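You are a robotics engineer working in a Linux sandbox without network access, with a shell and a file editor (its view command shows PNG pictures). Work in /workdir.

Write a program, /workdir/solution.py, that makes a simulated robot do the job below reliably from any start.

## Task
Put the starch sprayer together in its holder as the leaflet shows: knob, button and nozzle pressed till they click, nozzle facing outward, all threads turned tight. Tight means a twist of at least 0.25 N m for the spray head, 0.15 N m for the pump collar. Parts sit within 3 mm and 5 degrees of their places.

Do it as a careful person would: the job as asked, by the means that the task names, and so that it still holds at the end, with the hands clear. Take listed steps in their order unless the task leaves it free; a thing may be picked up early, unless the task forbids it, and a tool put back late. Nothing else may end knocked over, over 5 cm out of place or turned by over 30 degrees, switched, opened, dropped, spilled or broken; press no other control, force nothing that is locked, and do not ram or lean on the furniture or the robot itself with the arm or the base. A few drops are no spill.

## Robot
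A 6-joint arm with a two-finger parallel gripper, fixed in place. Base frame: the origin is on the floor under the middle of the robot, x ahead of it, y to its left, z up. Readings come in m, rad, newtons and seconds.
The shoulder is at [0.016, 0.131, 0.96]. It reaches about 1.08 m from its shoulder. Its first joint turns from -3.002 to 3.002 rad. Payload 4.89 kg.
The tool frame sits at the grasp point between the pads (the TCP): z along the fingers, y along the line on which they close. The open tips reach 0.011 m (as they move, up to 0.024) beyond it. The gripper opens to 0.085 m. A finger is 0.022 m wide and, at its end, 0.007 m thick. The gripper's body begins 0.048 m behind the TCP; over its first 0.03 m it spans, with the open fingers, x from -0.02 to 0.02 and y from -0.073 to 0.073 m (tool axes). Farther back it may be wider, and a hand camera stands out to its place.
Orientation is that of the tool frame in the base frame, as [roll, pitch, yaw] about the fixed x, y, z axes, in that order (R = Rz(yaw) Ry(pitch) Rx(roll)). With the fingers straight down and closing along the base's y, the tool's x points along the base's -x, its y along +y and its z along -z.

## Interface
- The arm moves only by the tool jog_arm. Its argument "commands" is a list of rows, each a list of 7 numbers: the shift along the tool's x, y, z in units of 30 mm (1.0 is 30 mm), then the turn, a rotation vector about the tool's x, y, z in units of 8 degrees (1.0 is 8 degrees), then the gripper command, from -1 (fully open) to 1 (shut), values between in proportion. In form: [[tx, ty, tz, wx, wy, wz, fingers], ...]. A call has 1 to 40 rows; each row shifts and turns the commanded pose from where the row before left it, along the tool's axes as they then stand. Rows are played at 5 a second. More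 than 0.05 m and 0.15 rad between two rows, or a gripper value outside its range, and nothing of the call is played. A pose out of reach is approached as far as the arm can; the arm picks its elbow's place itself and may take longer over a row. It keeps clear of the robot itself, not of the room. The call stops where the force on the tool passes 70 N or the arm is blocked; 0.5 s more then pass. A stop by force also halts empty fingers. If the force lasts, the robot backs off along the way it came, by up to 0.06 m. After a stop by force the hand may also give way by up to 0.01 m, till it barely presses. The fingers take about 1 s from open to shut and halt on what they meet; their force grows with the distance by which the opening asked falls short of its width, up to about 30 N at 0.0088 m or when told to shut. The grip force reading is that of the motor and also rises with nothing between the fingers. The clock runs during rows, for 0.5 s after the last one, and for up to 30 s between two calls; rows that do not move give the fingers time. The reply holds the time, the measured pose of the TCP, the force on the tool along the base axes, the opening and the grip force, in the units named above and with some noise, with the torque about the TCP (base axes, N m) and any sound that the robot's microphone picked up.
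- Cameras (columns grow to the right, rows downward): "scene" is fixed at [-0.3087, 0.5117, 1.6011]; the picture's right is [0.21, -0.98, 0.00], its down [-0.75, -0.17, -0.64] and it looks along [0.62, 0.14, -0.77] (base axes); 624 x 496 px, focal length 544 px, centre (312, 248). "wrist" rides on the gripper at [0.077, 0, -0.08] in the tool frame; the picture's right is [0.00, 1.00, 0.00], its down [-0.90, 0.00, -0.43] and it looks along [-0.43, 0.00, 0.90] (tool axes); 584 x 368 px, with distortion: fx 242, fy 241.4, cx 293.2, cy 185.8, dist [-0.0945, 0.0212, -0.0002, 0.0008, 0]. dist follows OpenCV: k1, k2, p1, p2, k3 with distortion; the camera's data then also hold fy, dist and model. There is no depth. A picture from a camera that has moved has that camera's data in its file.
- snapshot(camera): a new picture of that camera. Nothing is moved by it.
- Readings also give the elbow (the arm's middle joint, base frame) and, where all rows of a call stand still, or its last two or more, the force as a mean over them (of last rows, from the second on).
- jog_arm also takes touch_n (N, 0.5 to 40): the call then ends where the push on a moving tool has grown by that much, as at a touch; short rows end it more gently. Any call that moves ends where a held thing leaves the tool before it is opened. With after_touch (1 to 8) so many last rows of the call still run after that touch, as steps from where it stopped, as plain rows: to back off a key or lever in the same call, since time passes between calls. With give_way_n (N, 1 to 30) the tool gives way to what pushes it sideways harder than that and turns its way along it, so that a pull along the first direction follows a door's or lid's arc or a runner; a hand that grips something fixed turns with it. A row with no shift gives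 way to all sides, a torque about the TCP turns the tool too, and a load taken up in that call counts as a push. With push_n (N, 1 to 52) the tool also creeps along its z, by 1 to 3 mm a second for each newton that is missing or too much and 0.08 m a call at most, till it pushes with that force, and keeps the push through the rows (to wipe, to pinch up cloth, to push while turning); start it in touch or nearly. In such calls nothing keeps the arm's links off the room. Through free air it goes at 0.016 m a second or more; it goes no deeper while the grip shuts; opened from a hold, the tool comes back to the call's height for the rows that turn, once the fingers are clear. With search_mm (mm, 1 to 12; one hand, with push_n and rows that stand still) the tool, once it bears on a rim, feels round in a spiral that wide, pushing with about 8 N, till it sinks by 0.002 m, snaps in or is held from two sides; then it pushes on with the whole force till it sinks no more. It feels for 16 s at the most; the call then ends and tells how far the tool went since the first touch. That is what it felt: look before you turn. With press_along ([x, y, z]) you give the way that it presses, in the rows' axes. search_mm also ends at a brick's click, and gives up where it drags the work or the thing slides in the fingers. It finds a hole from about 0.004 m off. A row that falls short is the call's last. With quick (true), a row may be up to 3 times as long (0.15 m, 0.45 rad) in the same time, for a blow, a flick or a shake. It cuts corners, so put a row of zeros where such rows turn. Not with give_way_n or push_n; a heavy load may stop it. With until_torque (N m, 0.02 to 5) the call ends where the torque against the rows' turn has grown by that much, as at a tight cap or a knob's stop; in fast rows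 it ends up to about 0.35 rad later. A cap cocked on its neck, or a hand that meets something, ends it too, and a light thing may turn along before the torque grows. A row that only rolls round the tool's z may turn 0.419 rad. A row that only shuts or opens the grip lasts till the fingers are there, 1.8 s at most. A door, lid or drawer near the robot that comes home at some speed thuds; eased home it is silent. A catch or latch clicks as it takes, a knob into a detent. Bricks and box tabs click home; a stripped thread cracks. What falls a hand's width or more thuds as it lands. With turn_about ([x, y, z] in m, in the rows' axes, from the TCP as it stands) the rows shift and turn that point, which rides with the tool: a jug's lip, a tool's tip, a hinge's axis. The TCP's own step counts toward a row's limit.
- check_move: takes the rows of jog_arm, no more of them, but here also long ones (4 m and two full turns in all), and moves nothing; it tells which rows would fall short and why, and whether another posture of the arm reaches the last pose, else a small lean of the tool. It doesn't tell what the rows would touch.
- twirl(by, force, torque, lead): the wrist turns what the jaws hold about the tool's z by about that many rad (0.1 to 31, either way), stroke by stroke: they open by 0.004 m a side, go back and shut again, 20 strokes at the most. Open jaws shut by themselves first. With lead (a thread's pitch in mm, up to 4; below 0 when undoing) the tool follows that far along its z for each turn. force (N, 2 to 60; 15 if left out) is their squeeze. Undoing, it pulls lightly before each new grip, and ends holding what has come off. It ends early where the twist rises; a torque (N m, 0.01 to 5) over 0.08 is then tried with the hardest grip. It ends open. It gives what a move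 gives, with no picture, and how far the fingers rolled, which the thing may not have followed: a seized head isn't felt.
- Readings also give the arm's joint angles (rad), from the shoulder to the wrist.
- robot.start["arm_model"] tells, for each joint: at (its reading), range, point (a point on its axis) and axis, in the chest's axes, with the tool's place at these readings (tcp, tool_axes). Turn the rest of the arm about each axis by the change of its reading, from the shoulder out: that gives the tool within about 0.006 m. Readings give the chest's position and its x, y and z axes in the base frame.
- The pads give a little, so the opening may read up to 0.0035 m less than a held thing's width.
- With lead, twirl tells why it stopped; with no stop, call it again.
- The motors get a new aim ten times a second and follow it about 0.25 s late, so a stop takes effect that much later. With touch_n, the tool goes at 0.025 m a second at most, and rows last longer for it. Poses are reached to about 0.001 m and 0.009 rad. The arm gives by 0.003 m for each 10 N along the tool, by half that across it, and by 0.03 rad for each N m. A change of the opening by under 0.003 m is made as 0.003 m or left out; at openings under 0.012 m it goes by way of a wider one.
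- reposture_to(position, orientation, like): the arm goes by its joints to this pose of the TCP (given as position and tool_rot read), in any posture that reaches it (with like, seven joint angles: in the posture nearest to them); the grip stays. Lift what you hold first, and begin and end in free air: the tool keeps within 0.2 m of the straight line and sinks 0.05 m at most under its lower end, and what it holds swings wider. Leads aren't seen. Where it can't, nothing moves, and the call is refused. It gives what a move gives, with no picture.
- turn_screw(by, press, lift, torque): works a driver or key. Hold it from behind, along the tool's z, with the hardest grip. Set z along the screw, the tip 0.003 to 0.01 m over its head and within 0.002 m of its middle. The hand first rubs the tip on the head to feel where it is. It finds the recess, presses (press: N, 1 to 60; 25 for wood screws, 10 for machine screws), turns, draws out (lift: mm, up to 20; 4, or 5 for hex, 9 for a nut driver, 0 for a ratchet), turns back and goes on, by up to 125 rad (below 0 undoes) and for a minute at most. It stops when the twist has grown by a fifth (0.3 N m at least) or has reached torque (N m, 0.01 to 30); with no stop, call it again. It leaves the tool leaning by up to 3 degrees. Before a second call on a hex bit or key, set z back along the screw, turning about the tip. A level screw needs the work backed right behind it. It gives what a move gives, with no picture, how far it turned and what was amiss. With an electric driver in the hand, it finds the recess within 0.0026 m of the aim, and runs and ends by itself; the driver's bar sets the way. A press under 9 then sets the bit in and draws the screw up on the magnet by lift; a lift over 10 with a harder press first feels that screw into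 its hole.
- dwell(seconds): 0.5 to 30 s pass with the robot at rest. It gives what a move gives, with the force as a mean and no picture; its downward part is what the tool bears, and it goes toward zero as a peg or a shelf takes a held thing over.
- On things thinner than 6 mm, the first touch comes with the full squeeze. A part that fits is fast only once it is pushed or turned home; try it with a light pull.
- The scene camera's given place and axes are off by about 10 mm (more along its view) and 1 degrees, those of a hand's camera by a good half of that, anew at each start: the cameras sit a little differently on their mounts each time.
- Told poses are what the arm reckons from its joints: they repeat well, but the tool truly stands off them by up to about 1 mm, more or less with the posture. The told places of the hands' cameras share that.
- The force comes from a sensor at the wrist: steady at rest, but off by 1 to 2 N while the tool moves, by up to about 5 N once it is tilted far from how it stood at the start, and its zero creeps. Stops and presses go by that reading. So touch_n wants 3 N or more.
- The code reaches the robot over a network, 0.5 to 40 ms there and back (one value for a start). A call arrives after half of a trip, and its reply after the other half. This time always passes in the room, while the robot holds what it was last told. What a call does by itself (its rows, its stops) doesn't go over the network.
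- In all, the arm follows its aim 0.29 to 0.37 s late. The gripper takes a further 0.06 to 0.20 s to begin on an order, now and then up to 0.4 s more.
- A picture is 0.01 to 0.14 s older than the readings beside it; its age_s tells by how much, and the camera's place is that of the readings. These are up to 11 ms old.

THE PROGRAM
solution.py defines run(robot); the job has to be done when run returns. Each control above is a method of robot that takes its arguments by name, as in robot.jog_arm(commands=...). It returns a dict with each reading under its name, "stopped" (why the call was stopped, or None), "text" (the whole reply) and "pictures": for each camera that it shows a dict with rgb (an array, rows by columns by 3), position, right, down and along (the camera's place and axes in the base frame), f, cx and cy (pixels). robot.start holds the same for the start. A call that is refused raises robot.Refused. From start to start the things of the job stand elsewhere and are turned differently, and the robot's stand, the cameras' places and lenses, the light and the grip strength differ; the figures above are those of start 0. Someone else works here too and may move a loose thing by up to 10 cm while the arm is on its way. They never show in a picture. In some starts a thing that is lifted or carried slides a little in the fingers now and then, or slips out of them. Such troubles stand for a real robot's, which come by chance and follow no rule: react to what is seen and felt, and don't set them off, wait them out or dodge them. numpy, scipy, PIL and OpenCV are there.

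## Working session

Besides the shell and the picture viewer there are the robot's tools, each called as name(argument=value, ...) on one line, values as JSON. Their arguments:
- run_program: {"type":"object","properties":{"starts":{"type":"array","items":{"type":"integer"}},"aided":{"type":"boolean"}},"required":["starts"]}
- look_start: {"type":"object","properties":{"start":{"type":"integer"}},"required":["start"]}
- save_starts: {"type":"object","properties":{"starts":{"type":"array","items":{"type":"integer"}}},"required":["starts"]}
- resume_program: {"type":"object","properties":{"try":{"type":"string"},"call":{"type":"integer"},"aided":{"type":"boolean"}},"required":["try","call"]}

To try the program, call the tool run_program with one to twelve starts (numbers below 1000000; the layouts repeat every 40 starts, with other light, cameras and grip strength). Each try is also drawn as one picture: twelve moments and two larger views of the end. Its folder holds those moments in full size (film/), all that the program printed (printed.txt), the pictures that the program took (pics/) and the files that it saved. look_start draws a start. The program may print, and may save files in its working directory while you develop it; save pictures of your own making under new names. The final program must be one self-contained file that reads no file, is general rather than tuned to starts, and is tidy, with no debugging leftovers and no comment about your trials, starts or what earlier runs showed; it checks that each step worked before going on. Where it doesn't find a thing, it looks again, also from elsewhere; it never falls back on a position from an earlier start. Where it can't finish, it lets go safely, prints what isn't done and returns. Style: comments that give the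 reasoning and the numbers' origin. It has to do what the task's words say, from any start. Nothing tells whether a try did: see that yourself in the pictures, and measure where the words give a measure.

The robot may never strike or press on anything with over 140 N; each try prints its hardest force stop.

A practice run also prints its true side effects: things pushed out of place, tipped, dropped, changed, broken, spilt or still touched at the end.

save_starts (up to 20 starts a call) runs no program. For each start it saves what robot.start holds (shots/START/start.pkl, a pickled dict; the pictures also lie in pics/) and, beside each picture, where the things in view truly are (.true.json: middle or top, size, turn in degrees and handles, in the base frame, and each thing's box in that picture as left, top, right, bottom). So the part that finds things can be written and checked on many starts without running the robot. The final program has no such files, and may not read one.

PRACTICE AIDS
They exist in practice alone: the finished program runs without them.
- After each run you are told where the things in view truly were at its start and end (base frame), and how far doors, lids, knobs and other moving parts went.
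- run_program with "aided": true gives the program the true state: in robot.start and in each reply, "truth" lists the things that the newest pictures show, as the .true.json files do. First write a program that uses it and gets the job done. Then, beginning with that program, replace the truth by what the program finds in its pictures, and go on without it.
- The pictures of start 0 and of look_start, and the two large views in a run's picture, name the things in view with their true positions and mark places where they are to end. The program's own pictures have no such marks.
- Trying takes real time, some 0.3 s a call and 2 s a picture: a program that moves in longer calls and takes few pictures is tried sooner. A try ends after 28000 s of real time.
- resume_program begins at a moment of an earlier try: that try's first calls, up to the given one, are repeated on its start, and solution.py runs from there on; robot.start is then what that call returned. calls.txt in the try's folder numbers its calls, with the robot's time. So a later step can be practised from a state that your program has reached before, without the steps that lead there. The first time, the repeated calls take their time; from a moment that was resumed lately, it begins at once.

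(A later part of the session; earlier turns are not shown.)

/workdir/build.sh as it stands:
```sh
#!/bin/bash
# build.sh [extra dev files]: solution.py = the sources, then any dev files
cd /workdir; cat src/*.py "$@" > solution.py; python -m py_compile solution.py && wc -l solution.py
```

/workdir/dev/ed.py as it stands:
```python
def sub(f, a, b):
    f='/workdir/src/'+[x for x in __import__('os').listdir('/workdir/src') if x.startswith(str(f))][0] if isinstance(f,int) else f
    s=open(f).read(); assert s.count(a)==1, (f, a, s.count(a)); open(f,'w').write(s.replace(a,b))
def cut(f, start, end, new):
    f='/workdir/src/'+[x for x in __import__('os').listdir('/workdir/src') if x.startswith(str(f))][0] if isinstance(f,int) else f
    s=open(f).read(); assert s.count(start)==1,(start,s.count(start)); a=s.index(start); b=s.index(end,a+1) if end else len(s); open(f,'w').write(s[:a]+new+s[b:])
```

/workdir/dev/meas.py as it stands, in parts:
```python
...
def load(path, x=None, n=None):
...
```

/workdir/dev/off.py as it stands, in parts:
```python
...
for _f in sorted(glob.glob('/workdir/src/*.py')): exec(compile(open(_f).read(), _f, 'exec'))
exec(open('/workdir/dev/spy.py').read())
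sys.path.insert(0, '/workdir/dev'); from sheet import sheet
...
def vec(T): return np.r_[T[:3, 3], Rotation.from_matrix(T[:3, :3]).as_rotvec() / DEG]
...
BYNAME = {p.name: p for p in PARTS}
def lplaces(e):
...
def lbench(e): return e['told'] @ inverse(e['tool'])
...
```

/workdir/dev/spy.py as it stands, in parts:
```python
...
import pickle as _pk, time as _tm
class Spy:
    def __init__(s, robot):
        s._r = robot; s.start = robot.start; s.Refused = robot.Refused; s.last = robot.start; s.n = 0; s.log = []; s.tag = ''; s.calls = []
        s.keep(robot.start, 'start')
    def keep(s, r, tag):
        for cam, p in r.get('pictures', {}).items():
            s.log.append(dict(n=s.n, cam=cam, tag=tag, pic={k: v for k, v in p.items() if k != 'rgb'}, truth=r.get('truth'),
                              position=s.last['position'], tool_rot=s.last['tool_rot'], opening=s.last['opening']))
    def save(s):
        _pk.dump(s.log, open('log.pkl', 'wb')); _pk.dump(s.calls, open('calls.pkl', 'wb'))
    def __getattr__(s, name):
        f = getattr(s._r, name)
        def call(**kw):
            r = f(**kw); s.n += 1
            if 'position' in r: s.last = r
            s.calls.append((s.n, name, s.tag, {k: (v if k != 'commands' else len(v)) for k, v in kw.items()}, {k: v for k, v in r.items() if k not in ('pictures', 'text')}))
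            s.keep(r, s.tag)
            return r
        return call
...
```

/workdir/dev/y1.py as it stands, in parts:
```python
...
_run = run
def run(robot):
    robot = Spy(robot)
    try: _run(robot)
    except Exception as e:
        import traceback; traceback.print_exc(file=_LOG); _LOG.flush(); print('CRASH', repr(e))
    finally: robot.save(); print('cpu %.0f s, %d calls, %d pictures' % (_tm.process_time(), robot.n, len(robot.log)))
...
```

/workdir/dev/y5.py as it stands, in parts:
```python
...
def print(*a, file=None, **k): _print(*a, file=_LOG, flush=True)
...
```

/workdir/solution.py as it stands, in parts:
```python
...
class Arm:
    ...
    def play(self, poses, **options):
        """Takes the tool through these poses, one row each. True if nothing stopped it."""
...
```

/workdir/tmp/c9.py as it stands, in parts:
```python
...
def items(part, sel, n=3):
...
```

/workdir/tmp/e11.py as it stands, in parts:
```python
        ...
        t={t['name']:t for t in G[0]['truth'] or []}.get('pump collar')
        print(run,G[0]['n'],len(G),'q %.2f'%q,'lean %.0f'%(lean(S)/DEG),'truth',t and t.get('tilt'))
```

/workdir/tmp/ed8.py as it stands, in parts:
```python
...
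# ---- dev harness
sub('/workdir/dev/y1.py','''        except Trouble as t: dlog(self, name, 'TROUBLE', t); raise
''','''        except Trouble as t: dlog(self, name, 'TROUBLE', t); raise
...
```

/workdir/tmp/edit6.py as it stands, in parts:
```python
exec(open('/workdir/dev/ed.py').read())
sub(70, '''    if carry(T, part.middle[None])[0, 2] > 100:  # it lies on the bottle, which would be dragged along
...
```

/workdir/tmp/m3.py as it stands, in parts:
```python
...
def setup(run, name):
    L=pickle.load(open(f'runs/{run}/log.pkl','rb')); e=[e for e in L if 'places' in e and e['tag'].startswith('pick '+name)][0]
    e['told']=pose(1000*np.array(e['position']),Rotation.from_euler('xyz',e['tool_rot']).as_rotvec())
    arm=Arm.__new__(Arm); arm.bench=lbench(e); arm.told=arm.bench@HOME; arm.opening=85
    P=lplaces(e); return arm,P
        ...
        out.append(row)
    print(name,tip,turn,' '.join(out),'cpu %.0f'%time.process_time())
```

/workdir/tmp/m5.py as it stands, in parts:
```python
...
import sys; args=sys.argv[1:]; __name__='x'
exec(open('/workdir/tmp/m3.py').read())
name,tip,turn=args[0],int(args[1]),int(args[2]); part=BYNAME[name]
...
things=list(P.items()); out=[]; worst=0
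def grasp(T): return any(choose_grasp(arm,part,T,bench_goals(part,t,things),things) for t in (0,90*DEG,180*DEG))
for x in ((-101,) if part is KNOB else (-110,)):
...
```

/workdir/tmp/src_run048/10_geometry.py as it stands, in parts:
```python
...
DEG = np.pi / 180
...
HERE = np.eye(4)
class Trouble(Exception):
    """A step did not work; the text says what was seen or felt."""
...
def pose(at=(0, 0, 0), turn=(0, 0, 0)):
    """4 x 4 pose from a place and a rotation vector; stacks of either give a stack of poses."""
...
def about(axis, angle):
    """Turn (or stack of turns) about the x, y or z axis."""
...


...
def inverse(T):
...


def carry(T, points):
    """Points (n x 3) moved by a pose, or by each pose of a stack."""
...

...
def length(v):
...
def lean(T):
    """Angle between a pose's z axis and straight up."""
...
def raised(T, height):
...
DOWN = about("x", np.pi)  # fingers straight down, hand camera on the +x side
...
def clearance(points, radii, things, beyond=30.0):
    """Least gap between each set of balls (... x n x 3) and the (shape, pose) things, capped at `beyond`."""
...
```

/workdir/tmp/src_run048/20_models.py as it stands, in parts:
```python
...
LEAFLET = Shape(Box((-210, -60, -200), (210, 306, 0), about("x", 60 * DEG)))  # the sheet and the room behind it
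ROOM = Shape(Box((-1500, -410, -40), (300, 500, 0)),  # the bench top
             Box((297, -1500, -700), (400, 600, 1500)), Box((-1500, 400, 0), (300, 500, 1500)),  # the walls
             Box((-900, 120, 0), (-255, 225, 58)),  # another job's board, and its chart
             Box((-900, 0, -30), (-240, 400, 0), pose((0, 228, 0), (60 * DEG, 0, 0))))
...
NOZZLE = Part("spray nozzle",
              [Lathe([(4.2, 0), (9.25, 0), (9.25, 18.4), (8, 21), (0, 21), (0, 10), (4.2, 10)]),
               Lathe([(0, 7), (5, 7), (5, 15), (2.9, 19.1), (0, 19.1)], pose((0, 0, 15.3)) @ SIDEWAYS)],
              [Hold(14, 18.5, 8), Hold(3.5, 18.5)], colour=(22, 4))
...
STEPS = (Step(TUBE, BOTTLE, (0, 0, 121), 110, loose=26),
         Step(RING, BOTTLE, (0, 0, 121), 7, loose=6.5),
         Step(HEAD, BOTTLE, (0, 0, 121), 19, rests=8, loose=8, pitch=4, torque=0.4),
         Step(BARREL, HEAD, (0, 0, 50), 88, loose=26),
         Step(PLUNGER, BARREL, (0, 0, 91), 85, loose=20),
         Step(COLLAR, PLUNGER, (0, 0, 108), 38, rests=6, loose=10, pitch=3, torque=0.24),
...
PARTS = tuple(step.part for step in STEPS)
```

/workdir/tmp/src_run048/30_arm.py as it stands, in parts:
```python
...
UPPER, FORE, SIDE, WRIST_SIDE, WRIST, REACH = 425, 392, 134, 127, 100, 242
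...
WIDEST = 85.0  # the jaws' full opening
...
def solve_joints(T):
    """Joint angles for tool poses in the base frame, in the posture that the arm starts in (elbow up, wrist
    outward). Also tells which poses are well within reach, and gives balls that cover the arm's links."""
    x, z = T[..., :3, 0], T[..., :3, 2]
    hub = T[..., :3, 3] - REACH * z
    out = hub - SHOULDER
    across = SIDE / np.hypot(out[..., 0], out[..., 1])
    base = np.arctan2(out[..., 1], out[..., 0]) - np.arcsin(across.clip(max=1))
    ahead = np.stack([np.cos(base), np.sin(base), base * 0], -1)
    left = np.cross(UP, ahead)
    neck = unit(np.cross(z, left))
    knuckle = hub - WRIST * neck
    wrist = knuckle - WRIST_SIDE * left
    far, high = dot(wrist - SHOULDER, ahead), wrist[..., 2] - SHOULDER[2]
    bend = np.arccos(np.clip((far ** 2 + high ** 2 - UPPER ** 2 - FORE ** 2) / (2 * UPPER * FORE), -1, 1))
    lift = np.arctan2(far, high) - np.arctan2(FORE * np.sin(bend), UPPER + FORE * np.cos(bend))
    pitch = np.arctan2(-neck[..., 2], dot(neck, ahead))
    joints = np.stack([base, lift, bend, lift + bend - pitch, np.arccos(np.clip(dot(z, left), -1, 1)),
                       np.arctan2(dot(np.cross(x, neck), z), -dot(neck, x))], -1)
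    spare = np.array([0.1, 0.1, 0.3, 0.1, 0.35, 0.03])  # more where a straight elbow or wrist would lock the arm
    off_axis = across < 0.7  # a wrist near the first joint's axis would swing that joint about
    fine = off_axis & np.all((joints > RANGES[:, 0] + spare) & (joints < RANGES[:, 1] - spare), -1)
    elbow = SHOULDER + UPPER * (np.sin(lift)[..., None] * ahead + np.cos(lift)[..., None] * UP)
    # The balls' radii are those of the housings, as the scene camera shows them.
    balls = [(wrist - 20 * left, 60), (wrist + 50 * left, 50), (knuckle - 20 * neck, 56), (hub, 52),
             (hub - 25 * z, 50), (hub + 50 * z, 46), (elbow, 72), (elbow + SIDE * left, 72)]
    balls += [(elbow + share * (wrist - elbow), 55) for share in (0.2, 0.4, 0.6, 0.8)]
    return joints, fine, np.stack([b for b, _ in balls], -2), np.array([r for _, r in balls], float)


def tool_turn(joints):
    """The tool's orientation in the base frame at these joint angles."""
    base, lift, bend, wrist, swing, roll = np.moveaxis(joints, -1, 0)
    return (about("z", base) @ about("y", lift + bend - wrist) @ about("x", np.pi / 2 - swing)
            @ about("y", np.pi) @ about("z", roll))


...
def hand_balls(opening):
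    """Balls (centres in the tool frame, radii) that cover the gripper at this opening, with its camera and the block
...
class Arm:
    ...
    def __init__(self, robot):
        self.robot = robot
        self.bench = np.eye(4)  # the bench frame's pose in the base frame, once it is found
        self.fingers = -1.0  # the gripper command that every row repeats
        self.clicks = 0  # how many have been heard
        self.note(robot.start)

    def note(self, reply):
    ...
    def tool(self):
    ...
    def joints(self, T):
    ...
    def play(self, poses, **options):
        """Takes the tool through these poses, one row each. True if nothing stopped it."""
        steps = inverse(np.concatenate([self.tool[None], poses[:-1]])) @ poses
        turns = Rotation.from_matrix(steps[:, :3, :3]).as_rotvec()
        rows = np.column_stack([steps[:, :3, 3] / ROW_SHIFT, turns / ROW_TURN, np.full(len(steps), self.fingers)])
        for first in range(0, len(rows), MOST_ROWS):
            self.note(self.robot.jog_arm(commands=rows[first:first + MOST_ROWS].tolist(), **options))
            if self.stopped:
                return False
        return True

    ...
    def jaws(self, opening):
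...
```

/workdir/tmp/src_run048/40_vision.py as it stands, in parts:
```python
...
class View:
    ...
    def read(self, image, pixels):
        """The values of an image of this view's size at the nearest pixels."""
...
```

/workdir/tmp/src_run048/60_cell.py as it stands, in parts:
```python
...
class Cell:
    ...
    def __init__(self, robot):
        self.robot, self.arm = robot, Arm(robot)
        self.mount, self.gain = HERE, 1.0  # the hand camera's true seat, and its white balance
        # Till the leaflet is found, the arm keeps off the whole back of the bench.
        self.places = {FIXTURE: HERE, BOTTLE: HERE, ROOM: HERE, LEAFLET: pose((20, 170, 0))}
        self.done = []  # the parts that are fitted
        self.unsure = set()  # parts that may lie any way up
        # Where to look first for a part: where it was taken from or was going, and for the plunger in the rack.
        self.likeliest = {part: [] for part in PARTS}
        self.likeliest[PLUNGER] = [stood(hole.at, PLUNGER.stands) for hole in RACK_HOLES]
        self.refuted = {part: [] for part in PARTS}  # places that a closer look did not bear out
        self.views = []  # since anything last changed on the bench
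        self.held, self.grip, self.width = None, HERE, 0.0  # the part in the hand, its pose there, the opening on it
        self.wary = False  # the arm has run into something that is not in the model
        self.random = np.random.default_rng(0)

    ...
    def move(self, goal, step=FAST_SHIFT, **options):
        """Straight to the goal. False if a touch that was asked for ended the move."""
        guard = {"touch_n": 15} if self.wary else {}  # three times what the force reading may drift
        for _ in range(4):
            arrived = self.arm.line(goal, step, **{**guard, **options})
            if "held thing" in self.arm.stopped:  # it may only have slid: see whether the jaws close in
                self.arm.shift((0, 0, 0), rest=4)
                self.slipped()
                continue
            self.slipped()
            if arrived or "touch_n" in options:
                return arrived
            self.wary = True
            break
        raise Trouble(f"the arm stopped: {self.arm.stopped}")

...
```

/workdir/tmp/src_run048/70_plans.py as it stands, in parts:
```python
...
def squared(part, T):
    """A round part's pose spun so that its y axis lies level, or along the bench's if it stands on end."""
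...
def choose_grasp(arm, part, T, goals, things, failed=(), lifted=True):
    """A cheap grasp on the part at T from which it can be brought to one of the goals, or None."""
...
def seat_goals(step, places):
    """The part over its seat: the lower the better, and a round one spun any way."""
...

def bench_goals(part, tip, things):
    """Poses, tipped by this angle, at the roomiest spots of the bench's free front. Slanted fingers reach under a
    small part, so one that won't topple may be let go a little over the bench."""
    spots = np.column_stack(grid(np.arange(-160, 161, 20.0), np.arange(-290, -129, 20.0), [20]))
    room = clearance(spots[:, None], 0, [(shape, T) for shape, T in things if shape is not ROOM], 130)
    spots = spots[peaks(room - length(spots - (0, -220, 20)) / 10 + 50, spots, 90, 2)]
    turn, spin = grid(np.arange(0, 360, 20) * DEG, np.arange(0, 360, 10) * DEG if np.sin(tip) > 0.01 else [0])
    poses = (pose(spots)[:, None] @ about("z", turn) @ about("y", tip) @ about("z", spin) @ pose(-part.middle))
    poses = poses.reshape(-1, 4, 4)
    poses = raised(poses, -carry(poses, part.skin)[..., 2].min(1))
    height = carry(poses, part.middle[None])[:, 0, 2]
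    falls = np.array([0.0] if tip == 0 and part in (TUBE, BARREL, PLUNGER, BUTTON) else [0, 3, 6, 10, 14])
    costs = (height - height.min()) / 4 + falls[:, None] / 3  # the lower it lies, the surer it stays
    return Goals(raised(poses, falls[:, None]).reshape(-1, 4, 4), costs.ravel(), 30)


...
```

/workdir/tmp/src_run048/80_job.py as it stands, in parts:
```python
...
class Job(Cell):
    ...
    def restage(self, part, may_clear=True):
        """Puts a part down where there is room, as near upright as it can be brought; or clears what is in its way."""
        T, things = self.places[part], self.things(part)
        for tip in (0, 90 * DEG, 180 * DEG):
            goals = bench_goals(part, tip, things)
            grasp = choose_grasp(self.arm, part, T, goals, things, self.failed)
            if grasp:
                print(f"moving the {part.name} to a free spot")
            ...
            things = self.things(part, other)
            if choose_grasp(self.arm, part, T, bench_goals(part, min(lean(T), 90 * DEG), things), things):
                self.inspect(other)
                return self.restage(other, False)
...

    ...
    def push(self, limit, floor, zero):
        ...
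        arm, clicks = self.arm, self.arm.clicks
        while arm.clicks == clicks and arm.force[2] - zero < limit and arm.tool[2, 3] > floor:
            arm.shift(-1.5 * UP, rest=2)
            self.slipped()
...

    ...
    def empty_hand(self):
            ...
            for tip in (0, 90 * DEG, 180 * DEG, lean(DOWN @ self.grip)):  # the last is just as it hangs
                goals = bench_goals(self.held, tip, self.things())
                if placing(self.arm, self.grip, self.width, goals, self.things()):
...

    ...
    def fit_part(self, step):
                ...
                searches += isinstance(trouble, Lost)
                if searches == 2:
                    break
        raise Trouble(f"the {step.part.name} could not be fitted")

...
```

```bash
cd /workdir; cat > tmp/e1.py <<'EOF'
exec(open('/workdir/dev/ed.py').read())
cut(30,'''    # The balls' radii are those of the housings''','''def tool_turn''','''    # The balls' radii are those of the housings, as the scene camera shows them; the wrist's meets the bench at 68 mm.
    balls = [(wrist - 15 * left, 70), (wrist + 45 * left, 70), (elbow + 0.8 * (wrist - elbow), 55),
             (knuckle - 20 * neck, 58), (hub, 52), (hub - 25 * z, 50), (hub + 50 * z, 46),
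             (elbow, 72), (elbow + SIDE * left, 72)]
    balls += [(elbow + share * (wrist - elbow), 55) for share in (0.2, 0.4, 0.6)]
    centres, radii = np.stack([b for b, _ in balls], -2), np.array([r for _, r in balls], float)
    # The robot keeps clear of itself as it moves, but not as it opens its jaws. With the fifth joint beyond 2 rad,
    # the open hand can get at the wrist and the forearm.
    folded, (hand, sizes) = fine & (joints[..., 4] > 2), hand_balls(WIDEST)
    apart = length(carry(T[folded], hand)[:, :, None] - centres[folded][:, None, :3]) - sizes[:, None] - radii[:3]
    fine = np.array(fine)
    fine[folded] = apart.min((1, 2)) > 12
    return joints, fine, centres, radii


''')
sub(30,'''        self.clicks = 0  # how many have been heard
''','''        self.clicks = 0  # how many have been heard
        self.knocks = 0  # how often it has run into something that is not in the model
''')
sub(30,'''            if self.stopped:
                return False
''','''            if "blocked" in self.stopped or "limit" in self.stopped:  # whatever the move was for, it ends here
                self.knocks += 1
                raise Trouble(f"the arm stopped: {self.stopped}")
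            if self.stopped:
                return False
''')
sub(60,'''        self.wary = False  # the arm has run into something that is not in the model
''','')
sub(60,'''if self.wary else {}''','''if self.arm.knocks else {}''')
sub(60,'''            self.wary = True
''','''            self.arm.knocks += 1
''')
sub(80,'''                    self.wary = False
''','')
sub(80,'''                if searches == 2:
''','''                if searches == 2 or self.arm.knocks > 3:  # to go on would do more harm than good
''')
sub(80,'''        while arm.clicks == clicks and arm.force[2] - zero < limit and arm.tool[2, 3] > floor:
''','''        for _ in range(int(arm.tool[2, 3] - floor + limit)):  # ample for the way down and for the arm's give
            if arm.clicks > clicks or arm.force[2] - zero >= limit or arm.tool[2, 3] <= floor:
                break
''')
EOF
python tmp/e1.py; awk 'length>120' src/*.py
cat > tmp/m6.py <<'EOF'
"""m6.py RUN NAME x y: for a lying part, by yaw: S = grasp for the seat, U = for upright on the bench, - = none"""
import sys; args=sys.argv[1:]; __name__='x'
exec(open('/workdir/tmp/m3.py').read())
run,name,x,y=args[0],args[1],float(args[2]),float(args[3]); part=BYNAME[name]
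arm,P=setup(run,name); step=STEPS[PARTS.index(part)]
P={s:t for s,t in P.items() if s not in PARTS or PARTS.index(s)<PARTS.index(part)}; things=list(P.items())
for spin in ((0,) if part.round else (70,180)):
    row=''
    for yaw in range(0,360,40):
        T=pose((x,y,0))@about('z',yaw*DEG)@about('y',90*DEG)@about('z',(180-spin if not part.round else 0)*DEG+np.pi*0)@pose(-part.middle); T=squared(part,raised(T,-carry(T,part.skin)[:,2].min()))
        g=choose_grasp(arm,part,T,seat_goals(step,P),things); u=choose_grasp(arm,part,T,bench_goals(part,0,things),things)
        row+='%d:%s%s '%(yaw,'S%.0f'%g.cost if g else '-','U%.0f'%u.cost if u else '-')
    print(run,name,x,y,'spout z %.1f'%T[2,0],row,'cpu %.0f'%time.process_time())
EOF
(timeout 500 python tmp/m6.py 047_start738 "spray nozzle" -69 -247 & timeout 500 python tmp/m6.py 048_start729 "thumb button" 151 -253 ; timeout 200 python tmp/m6.py 048_start729 "thumb button" 0 -240; wait) 2>&1 | tail; grep "inspect spray nozzle" runs/048_start738/dev.txt | tail -2 | cut -c1-150
```

```text
048_start729 thumb button 151.0 -253.0 spout z 1.0 0:S12- 40:S12- 80:S12U10 120:S12U9 160:S12U9 200:S13U9 240:S13U9 280:S12U9 320:S12U10  cpu 41
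048_start729 thumb button 0.0 -240.0 spout z 1.0 0:S12U9 40:S12U11 80:S12U11 120:S12U9 160:S12U9 200:S12U9 240:S14U10 280:S12U9 320:S12U9  cpu 42
047_start738 spray nozzle -69.0 -247.0 spout z 0.3 0:-- 40:-- 80:-- 120:-- 160:-- 200:-- 240:-- 280:-- 320:--  cpu 41
047_start738 spray nozzle -69.0 -247.0 spout z -1.0 0:S9U7 40:S9U7 80:-U8 120:-U7 160:-U7 200:-U9 240:-U14 280:-U9 320:S9U7  cpu 96
[1917 3619s cpu663] inspect spray nozzle -69.5 -247.8 9.1 -62.5 -94.6 107.8 q 0.52 | minus truth [0.4 0.5 0.1] tilt 90/90 yaw 130/130
[1951 3677s cpu671] inspect spray nozzle -69.1 -248.3 9.2 -61.9 -95.4 108.8 q 0.56 | minus truth [ 0.9 -0.2  0.2] tilt 90/90 yaw 131/131
```

```bash
cd /workdir; cat > tmp/m7.py <<'EOF'
"""m7.py RUN NAME: grasps for the part as last seen"""
import sys; args=sys.argv[1:]; __name__='x'
exec(open('/workdir/tmp/m3.py').read())
run,name=args[:2]; part=BYNAME[name]; arm,_=setup(run,name); step=STEPS[PARTS.index(part)]
L=pickle.load(open(f'runs/{run}/log.pkl','rb')); P=lplaces([e for e in L if 'places' in e and e['tag'].startswith('pick '+name)][-1])
T0=P.pop(part); print(vec(T0),'lean %.0f'%(lean(T0)/DEG),'x',T0[:3,0],'z',T0[:3,2])
def show(tag,T,P):
    things=list(P.items()); G=[choose_grasp(arm,part,T,g,things) for g in [seat_goals(step,P)]+[bench_goals(part,t*DEG,things) for t in (0,90,180)]]
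    print(tag,[g and (round(g.cost),round(lean(T@g.tool@DOWN)/DEG)) for g in G],flush=True)
show('as is',T0,P)
if NOZZLE in P: show('no nozzle',T0,{k:v for k,v in P.items() if k is not NOZZLE})
for yaw in (90,180,270): show('turned %d'%yaw,pose(T0[:3,3])@about('z',yaw*DEG)@pose(-T0[:3,3])@T0,P)
for at in ((0,-240),(60,-200)): show('at %s'%(at,),pose((at[0]-T0[0,3],at[1]-T0[1,3],0))@T0,P)
EOF
(timeout 500 python tmp/m7.py 048_start738 "spray nozzle" > tmp/o1 & timeout 500 python tmp/m7.py 048_start729 "thumb button" > tmp/o2; wait) 2>&1 | tail; cat tmp/o1 tmp/o2
```

```text
[ -69.1  -248.29    9.16  -61.87  -95.43  108.77] lean 90 x [-0.63  0.72 -0.29] z [-0.76 -0.65 -0.  ]
as is [None, None, (8, 3), (13, 50)]
turned 90 [(14, 51), (16, 40), (8, 3), (12, 30)]
turned 180 [(14, 51), (16, 60), (8, 3), (18, 10)]
turned 270 [(16, 51), (16, 40), (8, 3), (12, 30)]
at (0, -240) [None, (17, 31), (8, 3), (13, 50)]
at (60, -200) [(16, 51), (16, 40), (8, 3), (14, 40)]
[ 152.03 -251.64    9.12 -121.31  -18.46 -114.93] lean 93 x [0.05 0.02 1.  ] z [ 0.95  0.3  -0.05]
as is [None, None, (5, 3), (13, 17)]
no nozzle [None, None, (5, 3), (13, 17)]
turned 90 [(12, 13), (10, 23), (5, 3), (13, 17)]
turned 180 [(13, 13), (10, 43), (5, 3), None]
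turned 270 [(12, 13), (10, 43), (5, 3), (13, 17)]
at (0, -240) [(12, 13), (11, 23), (5, 3), (13, 17)]
at (60, -200) [(12, 13), None, (5, 3), (13, 17)]
```

```bash
cd /workdir; cat > tmp/e1.py <<'EOF'
exec(open('/workdir/dev/ed.py').read())
sub(70,'''def bench_goals(part, tip, things):
    """Poses, tipped by this angle, at the roomiest spots of the bench's free front. Slanted fingers reach under a
    small part, so one that won't topple may be let go a little over the bench."""''','''def bench_goals(part, tip, things, random):
    """Poses, tipped by this angle, at the roomiest spots of the bench's free front. Slanted fingers reach under a
    small part, so one that won't topple may be let go a little over the bench. Which way a lying part points is left
    to chance: most ways allow the next grip, but put down as it lay it would be no better off."""''')
sub(70,'''  # the lower it lies, the surer it stays
''','''  # the lower it lies, the surer it stays
    costs += 1.5 * length(poses[:, :3, 2] - about("z", random.uniform(0, 2 * np.pi))[:3, 0]) * np.sin(tip)
''')
sub(80,'''            goals = bench_goals(part, tip, things)
            grasp''','''            goals = bench_goals(part, tip, things, self.random)
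            grasp''')
sub(80,'''            if choose_grasp(self.arm, part, T, bench_goals(part, min(lean(T), 90 * DEG), things), things):
''','''            if choose_grasp(self.arm, part, T, bench_goals(part, min(lean(T), 90 * DEG), things, self.random), things):
''')
sub(80,'''bench_goals(self.held, tip, self.things())''','''bench_goals(self.held, tip, self.things(), self.random)''')
EOF
python tmp/e1.py; awk 'length>120' src/*.py; grep -n "bench_goals" src/*.py | wc -l
sed -i 's/bench_goals(part,t\*DEG,things)/bench_goals(part,t*DEG,things,np.random.default_rng(1))/' tmp/m7.py; sed -i 's/bench_goals(part,0,things)/bench_goals(part,0,things,np.random.default_rng(1))/' tmp/m6.py; sed -i 's/bench_goals(part,t,things)/bench_goals(part,t,things,np.random.default_rng(1))/' tmp/m5.py
python - <<'EOF'
import re
s=open('/workdir/dev/spy.py').read()
if '_Cut' not in s:
    s=s.replace("class Spy:","class _Cut(BaseException): pass\nclass Spy:").replace("            r = f(**kw); s.n += 1\n","            if s.n > 1900: raise _Cut\n            r = f(**kw); s.n += 1\n")
    open('/workdir/dev/spy.py','w').write(s)
s=open('/workdir/dev/y1.py').read()
if '_Cut' not in s:
    s=s.replace("    try: _run(robot)\n","    try: _run(robot)\n    except _Cut: print('CUT at 1900 calls')\n"); open('/workdir/dev/y1.py','w').write(s)
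EOF
cat > tmp/t1.py <<'EOF'
exec(open('/workdir/dev/off.py').read())
for run,ns in (('048_start641',(664,667,684,685)),('048_start729',(855,862))):
    C=pickle.load(open(f'runs/{run}/calls.pkl','rb'))
    Ts=np.array([pose(1000*np.array(C[n-1][4]['position']),Rotation.from_euler('xyz',C[n-1][4]['tool_rot']).as_rotvec()) for n in ns])
    print(run,solve_joints(Ts)[1],[bool(solve_joints(T)[1]) for T in Ts],solve_joints(Ts[0])[0].shape,solve_joints(Ts[None])[1].shape,solve_joints(Ts[:0])[1].shape)
# would the poses of ordinary runs still be allowed?
for d in sorted(glob.glob('runs/04[01]*')):
    if not os.path.exists(d+'/calls.pkl'): continue
    C=pickle.load(open(d+'/calls.pkl','rb')); L=pickle.load(open(d+'/log.pkl','rb')); e=[e for e in L if 'places' in e][-1]
    e['told']=pose(1000*np.array(e['position']),Rotation.from_euler('xyz',e['tool_rot']).as_rotvec()); B=inverse(lbench(e)); P=lplaces(e)
    Ts=np.array([pose(1000*np.array(r['position']),Rotation.from_euler('xyz',r['tool_rot']).as_rotvec()) for n,a,b,c,r in C[8:] if 'position' in r])
    q,fine,c,rad=solve_joints(Ts); g=clearance(carry(B,c),rad,[(ROOM,HERE),(LEAFLET,P[LEAFLET])])
    print(d[5:],(~fine).sum(),'%.0f'%g.min(),end=' | ')
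EOF
python tmp/t1.py; timeout 300 python tmp/m7.py 048_start738 "spray nozzle"
```

```text
4
048_start641 [ True False False False] [True, False, False, False] (6,) (1, 4) (0,)
048_start729 [ True  True] [True, True] (6,) (1, 2) (0,)
040_start501 0 9 | 040_start507 0 2 | 040_start513 0 4 | 040_start515 68 6 | 040_start526 0 -5 | 040_start532 0 4 | 040_start538 0 10 | 040_start544 0 -6 | 040_start550 0 6 | 040_start557 0 2 | 040_start563 1 -3 | 041_start579 0 7 | 041_start602 0 0 | 041_start606 0 1 | 041_start609 0 8 | 041_start611 0 9 | 041_start617 0 -1 | 041_start621 0 8 | 041_start625 0 8 | 041_start628 0 7 | 041_start634 0 -2 | 041_start636 0 3 | 041_start640 0 1 | [ -69.1  -248.29    9.16  -61.87  -95.43  108.77] lean 90 x [-0.63  0.72 -0.29] z [-0.76 -0.65 -0.  ]
as is [None, None, (9, 3), (13, 50)]
turned 90 [(14, 51), (16, 40), (9, 3), (12, 30)]
turned 180 [(14, 51), (16, 60), (9, 3), (18, 10)]
turned 270 [(16, 51), (16, 40), (9, 3), (12, 30)]
at (0, -240) [None, (17, 31), (9, 3), (13, 50)]
at (60, -200) [(16, 51), (16, 40), (9, 3), (14, 40)]
```

```bash
cd /workdir
./build.sh; cp solution.py tmp/solution_049.py; rm -rf tmp/src_run049; cp -r src tmp/src_run049
```

```text
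2100 solution.py
```

run_program(starts=[760,761,762,763,764,765,766,767,768,769])

```text
start 760: the program ran to its end; ended at 920 s after 483 calls; force stops 0; side effects: none; picture: runs/049_start760/film.png
truly, at the start (base frame, m): dip tube middle [0.217, 0.594, 0.791], turned -116.0 degrees; sealing ring middle [0.305, 0.675, 0.756], turned 0.0 degrees; pump barrel middle [0.14, 0.903, 0.785], turned 106.0 degrees; pump plunger middle [0.045, 0.88, 0.8], turned 0.0 degrees; spray head middle [0.256, 0.886, 0.765], turned -10.0 degrees; pump collar middle [0.39, 0.767, 0.749], turned 13.0 degrees; pump knob middle [0.41, 0.641, 0.75], turned -19.0 degrees; thumb button middle [0.112, 0.564, 0.749], turned -69.0 degrees; spray nozzle middle [0.325, 0.787, 0.75], turned 32.0 degrees; starch bottle middle [0.195, 0.76, 0.803], turned 0.0 degrees
truly, at the end (base frame, m): spray head middle [0.189, 0.76, 0.867], turned 1.0 degrees; pump collar middle [0.195, 0.76, 0.889], turned 14.0 degrees; pump knob middle [0.194, 0.76, 0.919], turned -4.0 degrees; thumb button middle [0.145, 0.76, 0.87], turned -99.0 degrees; spray nozzle middle [0.255, 0.761, 0.883], turned 0.0 degrees; starch bottle middle [0.195, 0.76, 0.803], turned 1.0 degrees; blue plug middle [-0.08, 0.826, 0.746], turned 0.0 degrees; leaflet middle [0.188, 1.061, 0.873], turned 2.0 degrees; brown plug middle [-0.146, 0.826, 0.746], turned 0.0 degrees; brown lead middle [-0.18, 0.753, 0.743]
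the dip tube is fitted
the sealing ring is fitted
the spray head is fitted
the pump barrel is fitted
the pump plunger is fitted
the pump collar is fitted
the pump knob is fitted
the thumb button is fitted
the spray nozzle is fitted
the sprayer is put together

start 761: the program ran to its end; ended at 1172 s after 656 calls; force stops 0; side effects: none; picture: runs/049_start761/film.png
truly, at the start (base frame, m): dip tube middle [0.22, 0.853, 0.791], turned 45.0 degrees; sealing ring middle [0.405, 0.625, 0.756], turned 0.0 degrees; pump barrel middle [0.257, 0.583, 0.785], turned -96.0 degrees; pump plunger middle [0.145, 0.83, 0.8], turned 0.0 degrees; spray head middle [0.42, 0.835, 0.765], turned 171.0 degrees; pump collar middle [0.308, 0.852, 0.749], turned 180.0 degrees; pump knob middle [0.335, 0.596, 0.75], turned -44.0 degrees; thumb button middle [0.44, 0.54, 0.749], turned -156.0 degrees; spray nozzle middle [0.182, 0.564, 0.75], turned -82.0 degrees
truly, at the end (base frame, m): spray head middle [0.289, 0.71, 0.867], turned 2.0 degrees; pump collar middle [0.295, 0.71, 0.889], turned 170.0 degrees; pump knob middle [0.294, 0.709, 0.919], turned -29.0 degrees; thumb button middle [0.245, 0.708, 0.87], turned 50.0 degrees; spray nozzle middle [0.354, 0.712, 0.883], turned 1.0 degrees; starch bottle middle [0.295, 0.71, 0.803], turned 0.0 degrees; blue plug middle [0.02, 0.776, 0.746], turned 0.0 degrees; leaflet middle [0.315, 1.029, 0.873], turned 0.0 degrees; brown plug middle [-0.046, 0.776, 0.746], turned 0.0 degrees; brown lead middle [-0.08, 0.703, 0.743]
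the dip tube is fitted
the sealing ring left the fingers
the sealing ring lies on the rim
the sealing ring is fitted
the spray head is fitted
the pump barrel is fitted
the pump plunger is fitted
the pump collar is fitted
the pump knob is fitted
the thumb button is not where it was thought to be
moving the thumb button to a free spot
the thumb button is fitted
the spray nozzle is fitted
the sprayer is put together

start 762: the program ran to its end; ended at 866 s after 489 calls; force stops 0; side effects: none; picture: runs/049_start762/film.png
truly, at the start (base frame, m): dip tube middle [0.327, 0.737, 0.791], turned 86.0 degrees; sealing ring middle [0.355, 0.629, 0.756], turned 2.0 degrees; pump barrel middle [0.251, 0.604, 0.785], turned -55.0 degrees; pump plunger middle [0.095, 0.83, 0.8], turned 0.0 degrees; spray head middle [0.263, 0.843, 0.765], turned 18.0 degrees; pump collar middle [0.456, 0.704, 0.749], turned -3.0 degrees; pump knob middle [0.38, 0.547, 0.75], turned -62.0 degrees; thumb button middle [0.084, 0.635, 0.749], turned -50.0 degrees; spray nozzle middle [0.182, 0.579, 0.75], turned 3.0 degrees; starch bottle middle [0.245, 0.71, 0.803], turned 0.0 degrees
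truly, at the end (base frame, m): spray head middle [0.24, 0.71, 0.867], turned 1.0 degrees; pump collar middle [0.245, 0.71, 0.889], turned -5.0 degrees; pump knob middle [0.245, 0.711, 0.919], turned -47.0 degrees; thumb button middle [0.195, 0.71, 0.87], turned -139.0 degrees; spray nozzle middle [0.305, 0.711, 0.883], turned 1.0 degrees; starch bottle middle [0.245, 0.71, 0.803], turned 1.0 degrees; blue plug middle [-0.03, 0.776, 0.746], turned 0.0 degrees; leaflet middle [0.265, 1.029, 0.873], turned 0.0 degrees; brown plug middle [-0.096, 0.776, 0.746], turned 0.0 degrees; brown lead middle [-0.13, 0.703, 0.743]
the dip tube is fitted
the sealing ring is fitted
the spray head is fitted
the pump barrel is fitted
the pump plunger is fitted
the pump collar is fitted
the pump knob is fitted
the thumb button is fitted
the spray nozzle is fitted
the sprayer is put together

start 763: the program ran to its end; ended at 1186 s after 597 calls; force stops 0; side effects: none; picture: runs/049_start763/film.png
truly, at the start (base frame, m): dip tube middle [0.378, 0.426, 0.791], turned -111.0 degrees; sealing ring middle [0.587, 0.226, 0.756], turned -45.0 degrees; pump barrel middle [0.648, 0.282, 0.785], turned 56.0 degrees; pump plunger middle [0.548, 0.555, 0.8], turned -45.0 degrees; spray head middle [0.667, 0.452, 0.765], turned -150.0 degrees; pump collar middle [0.464, 0.151, 0.749], turned -66.0 degrees; pump knob middle [0.719, 0.294, 0.75], turned -162.0 degrees; thumb button middle [0.697, 0.126, 0.749], turned 96.0 degrees; spray nozzle middle [0.837, 0.293, 0.75], turned 40.0 degrees; brown lead middle [0.299, 0.625, 0.743]; yellow lead middle [0.211, 0.713, 0.743]; brown plug middle [0.326, 0.7, 0.746], turned -45.0 degrees; yellow plug middle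 [0.286, 0.74, 0.746], turned -45.0 degrees; brown plug middle [0.375, 0.652, 0.746], turned -45.0 degrees; yellow plug middle [0.238, 0.788, 0.746], turned -45.0 degrees; blue plug middle [0.421, 0.605, 0.746], turned -45.0 degrees
truly, at the end (base frame, m): spray head middle [0.565, 0.368, 0.867], turned -44.0 degrees; pump collar middle [0.569, 0.364, 0.889], turned -66.0 degrees; pump knob middle [0.569, 0.365, 0.919], turned -145.0 degrees; thumb button middle [0.533, 0.399, 0.87], turned 98.0 degrees; spray nozzle middle [0.612, 0.323, 0.883], turned -42.0 degrees; starch bottle middle [0.569, 0.364, 0.803], turned -43.0 degrees; blue plug middle [0.421, 0.605, 0.746], turned -45.0 degrees; leaflet middle [0.809, 0.575, 0.873], turned -45.0 degrees; brown plug middle [0.375, 0.652, 0.746], turned -45.0 degrees; brown lead middle [0.299, 0.625, 0.743]
the dip tube is fitted
the sealing ring is fitted
the spray head is not under the hand as expected
the spray head is fitted
the pump barrel is fitted
the pump plunger is fitted
the pump collar is fitted
the pump knob is fitted
the thumb button is fitted
drawing the spray nozzle into the open
moving the spray nozzle to a free spot
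the spray nozzle is fitted
the sprayer is put together

start 764: the program ran to its end; ended at 1359 s after 772 calls; force stops 0; side effects: none; picture: runs/049_start764/film.png
truly, at the start (base frame, m): dip tube middle [0.406, 0.432, 0.791], turned -123.0 degrees; sealing ring middle [0.505, 0.575, 0.756], turned 0.0 degrees; pump barrel middle [0.198, 0.677, 0.785], turned -145.0 degrees; pump plunger middle [0.245, 0.78, 0.8], turned 0.0 degrees; spray head middle [0.513, 0.693, 0.765], turned 85.0 degrees; pump collar middle [0.333, 0.777, 0.749], turned 100.0 degrees; pump knob middle [0.626, 0.619, 0.75], turned -131.0 degrees; thumb button middle [0.308, 0.629, 0.749], turned -55.0 degrees; spray nozzle middle [0.435, 0.548, 0.75], turned -179.0 degrees; starch bottle middle [0.395, 0.66, 0.803], turned 0.0 degrees
truly, at the end (base frame, m): spray head middle [0.39, 0.66, 0.867], turned 2.0 degrees; pump collar middle [0.395, 0.66, 0.889], turned 70.0 degrees; pump knob middle [0.395, 0.66, 0.919], turned -114.0 degrees; thumb button middle [0.345, 0.658, 0.87], turned -23.0 degrees; spray nozzle middle [0.455, 0.662, 0.883], turned 4.0 degrees; starch bottle middle [0.395, 0.66, 0.803], turned 2.0 degrees; blue plug middle [0.12, 0.726, 0.746], turned 0.0 degrees; leaflet middle [0.403, 0.968, 0.873], turned -3.0 degrees; brown plug middle [0.054, 0.726, 0.746], turned 0.0 degrees; brown lead middle [0.02, 0.653, 0.743]
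the dip tube is fitted
the sealing ring is fitted
moving the thumb button to a free spot
the spray head is fitted
the pump barrel is fitted
the pump plunger is fitted
the pump collar is fitted
the pump knob is not where it was thought to be
the pump knob is not where it was thought to be
the pump knob is not where it was thought to be
the pump knob is not where it was thought to be
the pump knob is fitted
the thumb button is fitted
the spray nozzle left the fingers
moving the spray nozzle to a free spot
the spray nozzle is fitted
the sprayer is put together

start 765: the program ran to its end; ended at 1037 s after 555 calls; force stops 0; side effects: none; picture: runs/049_start765/film.png
truly, at the start (base frame, m): dip tube middle [0.546, 0.63, 0.791], turned -50.0 degrees; sealing ring middle [0.622, 0.262, 0.756], turned -45.0 degrees; pump barrel middle [0.345, 0.496, 0.785], turned -98.0 degrees; pump plunger middle [0.583, 0.59, 0.8], turned -45.0 degrees; spray head middle [0.714, 0.503, 0.765], turned -56.0 degrees; pump collar middle [0.824, 0.232, 0.749], turned 174.0 degrees; pump knob middle [0.501, 0.188, 0.75], turned -40.0 degrees; thumb button middle [0.721, 0.382, 0.749], turned 21.0 degrees; spray nozzle middle [0.489, 0.31, 0.75], turned -141.0 degrees; yellow lead middle [0.246, 0.749, 0.743]; brown lead middle [0.335, 0.66, 0.743]; yellow plug middle [0.322, 0.775, 0.746], turned -45.0 degrees; brown plug middle [0.362, 0.735, 0.746], turned -45.0 degrees; yellow plug middle [0.273, 0.824, 0.746], turned -45.0 degrees; brown plug middle [0.41, 0.687, 0.746], turned -45.0 degrees; blue plug middle [0.457, 0.64, 0.746], turned -45.0 degrees
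truly, at the end (base frame, m): spray head middle [0.601, 0.404, 0.867], turned -44.0 degrees; pump collar middle [0.605, 0.4, 0.889], turned 173.0 degrees; pump knob middle [0.604, 0.4, 0.919], turned -26.0 degrees; thumb button middle [0.569, 0.435, 0.87], turned 36.0 degrees; spray nozzle middle [0.647, 0.358, 0.883], turned -43.0 degrees; starch bottle middle [0.605, 0.4, 0.803], turned -44.0 degrees; blue plug middle [0.457, 0.64, 0.746], turned -45.0 degrees; leaflet middle [0.844, 0.611, 0.873], turned -45.0 degrees; brown plug middle [0.41, 0.687, 0.746], turned -45.0 degrees; brown lead middle [0.335, 0.66, 0.743]
the dip tube is fitted
the sealing ring is fitted
the spray head is fitted
the pump barrel is fitted
the pump plunger is fitted
the pump collar is fitted
the pump knob is not where it was thought to be
the pump knob is not where it was thought to be
the pump knob is fitted
the thumb button is fitted
the spray nozzle is fitted
the sprayer is put together

start 766: the program ran to its end; ended at 893 s after 486 calls; force stops 0; side effects: none; picture: runs/049_start766/film.png
truly, at the start (base frame, m): dip tube middle [0.391, 0.3, 0.791], turned -102.0 degrees; sealing ring middle [0.66, 0.161, 0.756], turned -44.0 degrees; pump barrel middle [0.435, 0.467, 0.785], turned -7.0 degrees; pump plunger middle [0.619, 0.484, 0.8], turned -45.0 degrees; spray head middle [0.801, 0.298, 0.765], turned 104.0 degrees; pump collar middle [0.583, 0.094, 0.749], turned 0.0 degrees; pump knob middle [0.739, 0.199, 0.75], turned 31.0 degrees; thumb button middle [0.556, 0.231, 0.749], turned -64.0 degrees; spray nozzle middle [0.778, 0.159, 0.75], turned -166.0 degrees; brown lead middle [0.37, 0.554, 0.743]; blue plug middle [0.492, 0.534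, 0.746], turned -45.0 degrees; brown plug middle [0.445, 0.581, 0.746], turned -45.0 degrees; brown plug middle [0.397, 0.629, 0.746], turned -45.0 degrees; yellow lead middle [0.282, 0.643, 0.743]; starch bottle middle [0.64, 0.293, 0.803], turned -45.0 degrees; yellow plug middle [0.357, 0.669, 0.746], turned -45.0 degrees
truly, at the end (base frame, m): spray head middle [0.636, 0.298, 0.867], turned -44.0 degrees; pump collar middle [0.64, 0.294, 0.889], turned 4.0 degrees; pump knob middle [0.639, 0.294, 0.919], turned 45.0 degrees; thumb button middle [0.604, 0.329, 0.87], turned -80.0 degrees; spray nozzle middle [0.683, 0.252, 0.883], turned -44.0 degrees; starch bottle middle [0.64, 0.294, 0.803], turned -44.0 degrees; blue plug middle [0.492, 0.534, 0.746], turned -45.0 degrees; leaflet middle [0.84, 0.524, 0.873], turned -46.0 degrees; brown plug middle [0.445, 0.581, 0.746], turned -45.0 degrees; brown lead middle [0.37, 0.554, 0.743]
the dip tube is fitted
the sealing ring is fitted
the spray head is fitted
the pump barrel is fitted
the pump plunger is fitted
the pump collar is fitted
the pump knob is fitted
the thumb button is fitted
the spray nozzle is fitted
the sprayer is put together

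start 767: the program ran to its end; ended at 1068 s after 623 calls; force stops 0; side effects: none; picture: runs/049_start767/film.png
truly, at the start (base frame, m): dip tube middle [0.194, 0.481, 0.791], turned -64.0 degrees; sealing ring middle [0.405, 0.575, 0.756], turned 0.0 degrees; pump barrel middle [0.048, 0.576, 0.785], turned -177.0 degrees; pump plunger middle [0.145, 0.78, 0.8], turned 0.0 degrees; spray head middle [0.328, 0.792, 0.765], turned -4.0 degrees; pump collar middle [0.434, 0.712, 0.749], turned 100.0 degrees; pump knob middle [0.522, 0.766, 0.75], turned 35.0 degrees; thumb button middle [0.488, 0.617, 0.749], turned 127.0 degrees; spray nozzle middle [0.28, 0.45, 0.75], turned -4.0 degrees; brown lead middle [-0.08, 0.653, 0.743]; blue plug middle [0.02, 0.726, 0.746], turned 0.0 degrees; brown plug middle [-0.046, 0.726, 0.746], turned 0.0 degrees; brown plug middle [-0.114, 0.726, 0.746], turned 0.0 degrees; yellow lead middle [-0.205, 0.654, 0.743]; yellow plug middle [-0.171, 0.726, 0.746], turned 0.0 degrees; starch bottle middle [0.295, 0.66, 0.803], turned 0.0 degrees
truly, at the end (base frame, m): spray head middle [0.289, 0.66, 0.867], turned -1.0 degrees; pump collar middle [0.295, 0.66, 0.889], turned 81.0 degrees; pump knob middle [0.295, 0.661, 0.919], turned 43.0 degrees; thumb button middle [0.245, 0.661, 0.87], turned 66.0 degrees; spray nozzle middle [0.355, 0.659, 0.883], turned -1.0 degrees; starch bottle middle [0.295, 0.66, 0.803], turned 1.0 degrees; blue plug middle [0.02, 0.726, 0.746], turned 0.0 degrees; leaflet middle [0.346, 0.964, 0.873], turned 3.0 degrees; brown plug middle [-0.046, 0.726, 0.746], turned 0.0 degrees; brown lead middle [-0.08, 0.653, 0.743]
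the dip tube is fitted
the sealing ring is fitted
the spray head is fitted
the pump barrel is fitted
the pump plunger is fitted
the pump collar is fitted
the pump knob is not where it was thought to be
the pump knob is not where it was thought to be
the pump knob is not where it was thought to be
the pump knob is not where it was thought to be
the pump knob is fitted
the thumb button is fitted
the spray nozzle is fitted
the sprayer is put together

start 768: the program ran to its end; ended at 1002 s after 555 calls; force stops 0; side effects: none; picture: runs/049_start768/film.png
truly, at the start (base frame, m): dip tube middle [0.392, 0.801, 0.791], turned 129.0 degrees; sealing ring middle [0.305, 0.625, 0.756], turned 0.0 degrees; pump barrel middle [-0.003, 0.786, 0.785], turned 82.0 degrees; pump plunger middle [0.045, 0.83, 0.8], turned 0.0 degrees; spray head middle [0.165, 0.844, 0.765], turned -161.0 degrees; pump collar middle [0.317, 0.821, 0.749], turned 90.0 degrees; pump knob middle [0.139, 0.49, 0.75], turned -106.0 degrees; thumb button middle [0.101, 0.685, 0.749], turned 52.0 degrees; spray nozzle middle [0.223, 0.602, 0.75], turned 13.0 degrees; starch bottle middle [0.195, 0.71, 0.803], turned 0.0 degrees; blue plug middle [-0.08, 0.776, 0.746], turned 0.0 degrees; brown lead middle [-0.18, 0.703, 0.743]; brown plug middle [-0.146, 0.776, 0.746], turned 0.0 degrees
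truly, at the end (base frame, m): spray head middle [0.189, 0.71, 0.867], turned 4.0 degrees; pump collar middle [0.195, 0.71, 0.889], turned 83.0 degrees; pump knob middle [0.195, 0.711, 0.919], turned -106.0 degrees; thumb button middle [0.145, 0.706, 0.87], turned 40.0 degrees; spray nozzle middle [0.254, 0.715, 0.883], turned 3.0 degrees; starch bottle middle [0.195, 0.71, 0.803], turned 1.0 degrees; blue plug middle [-0.08, 0.776, 0.746], turned 0.0 degrees; leaflet middle [0.215, 1.029, 0.873], turned 0.0 degrees; brown plug middle [-0.146, 0.776, 0.746], turned 0.0 degrees; brown lead middle [-0.18, 0.703, 0.743]
the dip tube is fitted
the sealing ring lies on the rim
the sealing ring is fitted
moving the thumb button to a free spot
the spray head is fitted
the pump barrel is fitted
the pump plunger is fitted
the pump collar is fitted
the pump knob is fitted
the thumb button is fitted
the spray nozzle is fitted
the sprayer is put together

start 769: the program ran to its end; ended at 972 s after 529 calls; force stops 0; side effects: none; picture: runs/049_start769/film.png
truly, at the start (base frame, m): dip tube middle [0.049, 0.857, 0.791], turned -177.0 degrees; sealing ring middle [0.355, 0.625, 0.756], turned 0.0 degrees; pump barrel middle [0.273, 0.836, 0.785], turned -53.0 degrees; pump plunger middle [0.095, 0.83, 0.8], turned 0.0 degrees; spray head middle [0.39, 0.767, 0.765], turned -7.0 degrees; pump collar middle [0.187, 0.816, 0.749], turned -1.0 degrees; pump knob middle [0.309, 0.52, 0.75], turned 72.0 degrees; thumb button middle [0.195, 0.886, 0.749], turned -37.0 degrees; spray nozzle middle [0.144, 0.604, 0.75], turned 128.0 degrees; starch bottle middle [0.245, 0.71, 0.803], turned 0.0 degrees; blue plug middle [-0.03, 0.776, 0.746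], turned 0.0 degrees; brown lead middle [-0.13, 0.703, 0.743]; brown plug middle [-0.096, 0.776, 0.746], turned 0.0 degrees
truly, at the end (base frame, m): spray head middle [0.239, 0.711, 0.867], turned 0.0 degrees; pump collar middle [0.244, 0.711, 0.889], turned -12.0 degrees; pump knob middle [0.244, 0.711, 0.919], turned 84.0 degrees; thumb button middle [0.194, 0.71, 0.87], turned 38.0 degrees; spray nozzle middle [0.304, 0.711, 0.883], turned 0.0 degrees; starch bottle middle [0.244, 0.711, 0.803], turned 0.0 degrees; blue plug middle [-0.03, 0.776, 0.746], turned 0.0 degrees; leaflet middle [0.265, 1.029, 0.873], turned 0.0 degrees; brown plug middle [-0.096, 0.776, 0.746], turned 0.0 degrees; brown lead middle [-0.13, 0.703, 0.743]
the dip tube is fitted
the sealing ring is fitted
the spray head is fitted
the pump barrel is fitted
the pump plunger is fitted
the pump collar is not where it was thought to be
the pump collar is fitted
the pump knob is fitted
the thumb button is fitted
the spray nozzle is fitted
the sprayer is put together
```

```bash
cd /workdir; for d in runs/049*; do echo "$d: $(grep -v 'is fitted' $d/printed.txt | tr '\n' ';' | cut -c1-400)"; done
```

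```text
runs/049_start760: the sprayer is put together;
runs/049_start761: the sealing ring left the fingers;the sealing ring lies on the rim;the thumb button is not where it was thought to be;moving the thumb button to a free spot;the sprayer is put together;
runs/049_start762: the sprayer is put together;
runs/049_start763: the spray head is not under the hand as expected;drawing the spray nozzle into the open;moving the spray nozzle to a free spot;the sprayer is put together;
runs/049_start764: moving the thumb button to a free spot;the pump knob is not where it was thought to be;the pump knob is not where it was thought to be;the pump knob is not where it was thought to be;the pump knob is not where it was thought to be;the spray nozzle left the fingers;moving the spray nozzle to a free spot;the sprayer is put together;
runs/049_start765: the pump knob is not where it was thought to be;the pump knob is not where it was thought to be;the sprayer is put together;
runs/049_start766: the sprayer is put together;
runs/049_start767: the pump knob is not where it was thought to be;the pump knob is not where it was thought to be;the pump knob is not where it was thought to be;the pump knob is not where it was thought to be;the sprayer is put together;
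runs/049_start768: the sealing ring lies on the rim;moving the thumb button to a free spot;the sprayer is put together;
runs/049_start769: the pump collar is not where it was thought to be;the sprayer is put together;
```

```bash
cd /workdir; for d in runs/042* runs/043*; do grep -H "not where" $d/printed.txt | cut -c6-70 | uniq -c; done; cat dev/show.sh; ls runs/049_start767/pics | grep png | awk -F_ '{printf "%s ", $1}'; echo; grep -c "" runs/049_start767/calls.txt; grep -n "twirl" runs/049_start767/calls.txt
```

```text
      1 042_start723/printed.txt:the sealing ring is not where it was tho
      1 042_start725/printed.txt:the thumb button is not where it was tho
      2 043_start737/printed.txt:the pump knob is not where it was though
#!/bin/bash
# show.sh RUN from to
sed 's/  */ /g; s/ cpu[0-9]*//; s/minus truth/-T/; s/pump //; s/spray //' /workdir/runs/$1/dev.txt | sed -n "${2:-1},${3:-999}p" | cut -c1-${4:-150}
000 000 006 010 013 017 020 024 027 031 034 038 043 047 055 062 069 081 102 106 115 121 128 139 152 156 171 177 184 192 207 210 223 226 232 238 244 256 273 279 284 289 294 303 320 323 330 335 341 350 365 368 381 384 391 397 402 405 408 411 414 417 423 428 433 439 450 468 472 476 479 482 485 488 491 495 498 501 506 509 512 515 518 521 526 532 537 543 546 549 552 555 558 563 566 569 575 580 586 598 615 620 627 633 639 646 668 674 
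623
185:185 334.3 s twirl
333:333 629.3 s twirl
```

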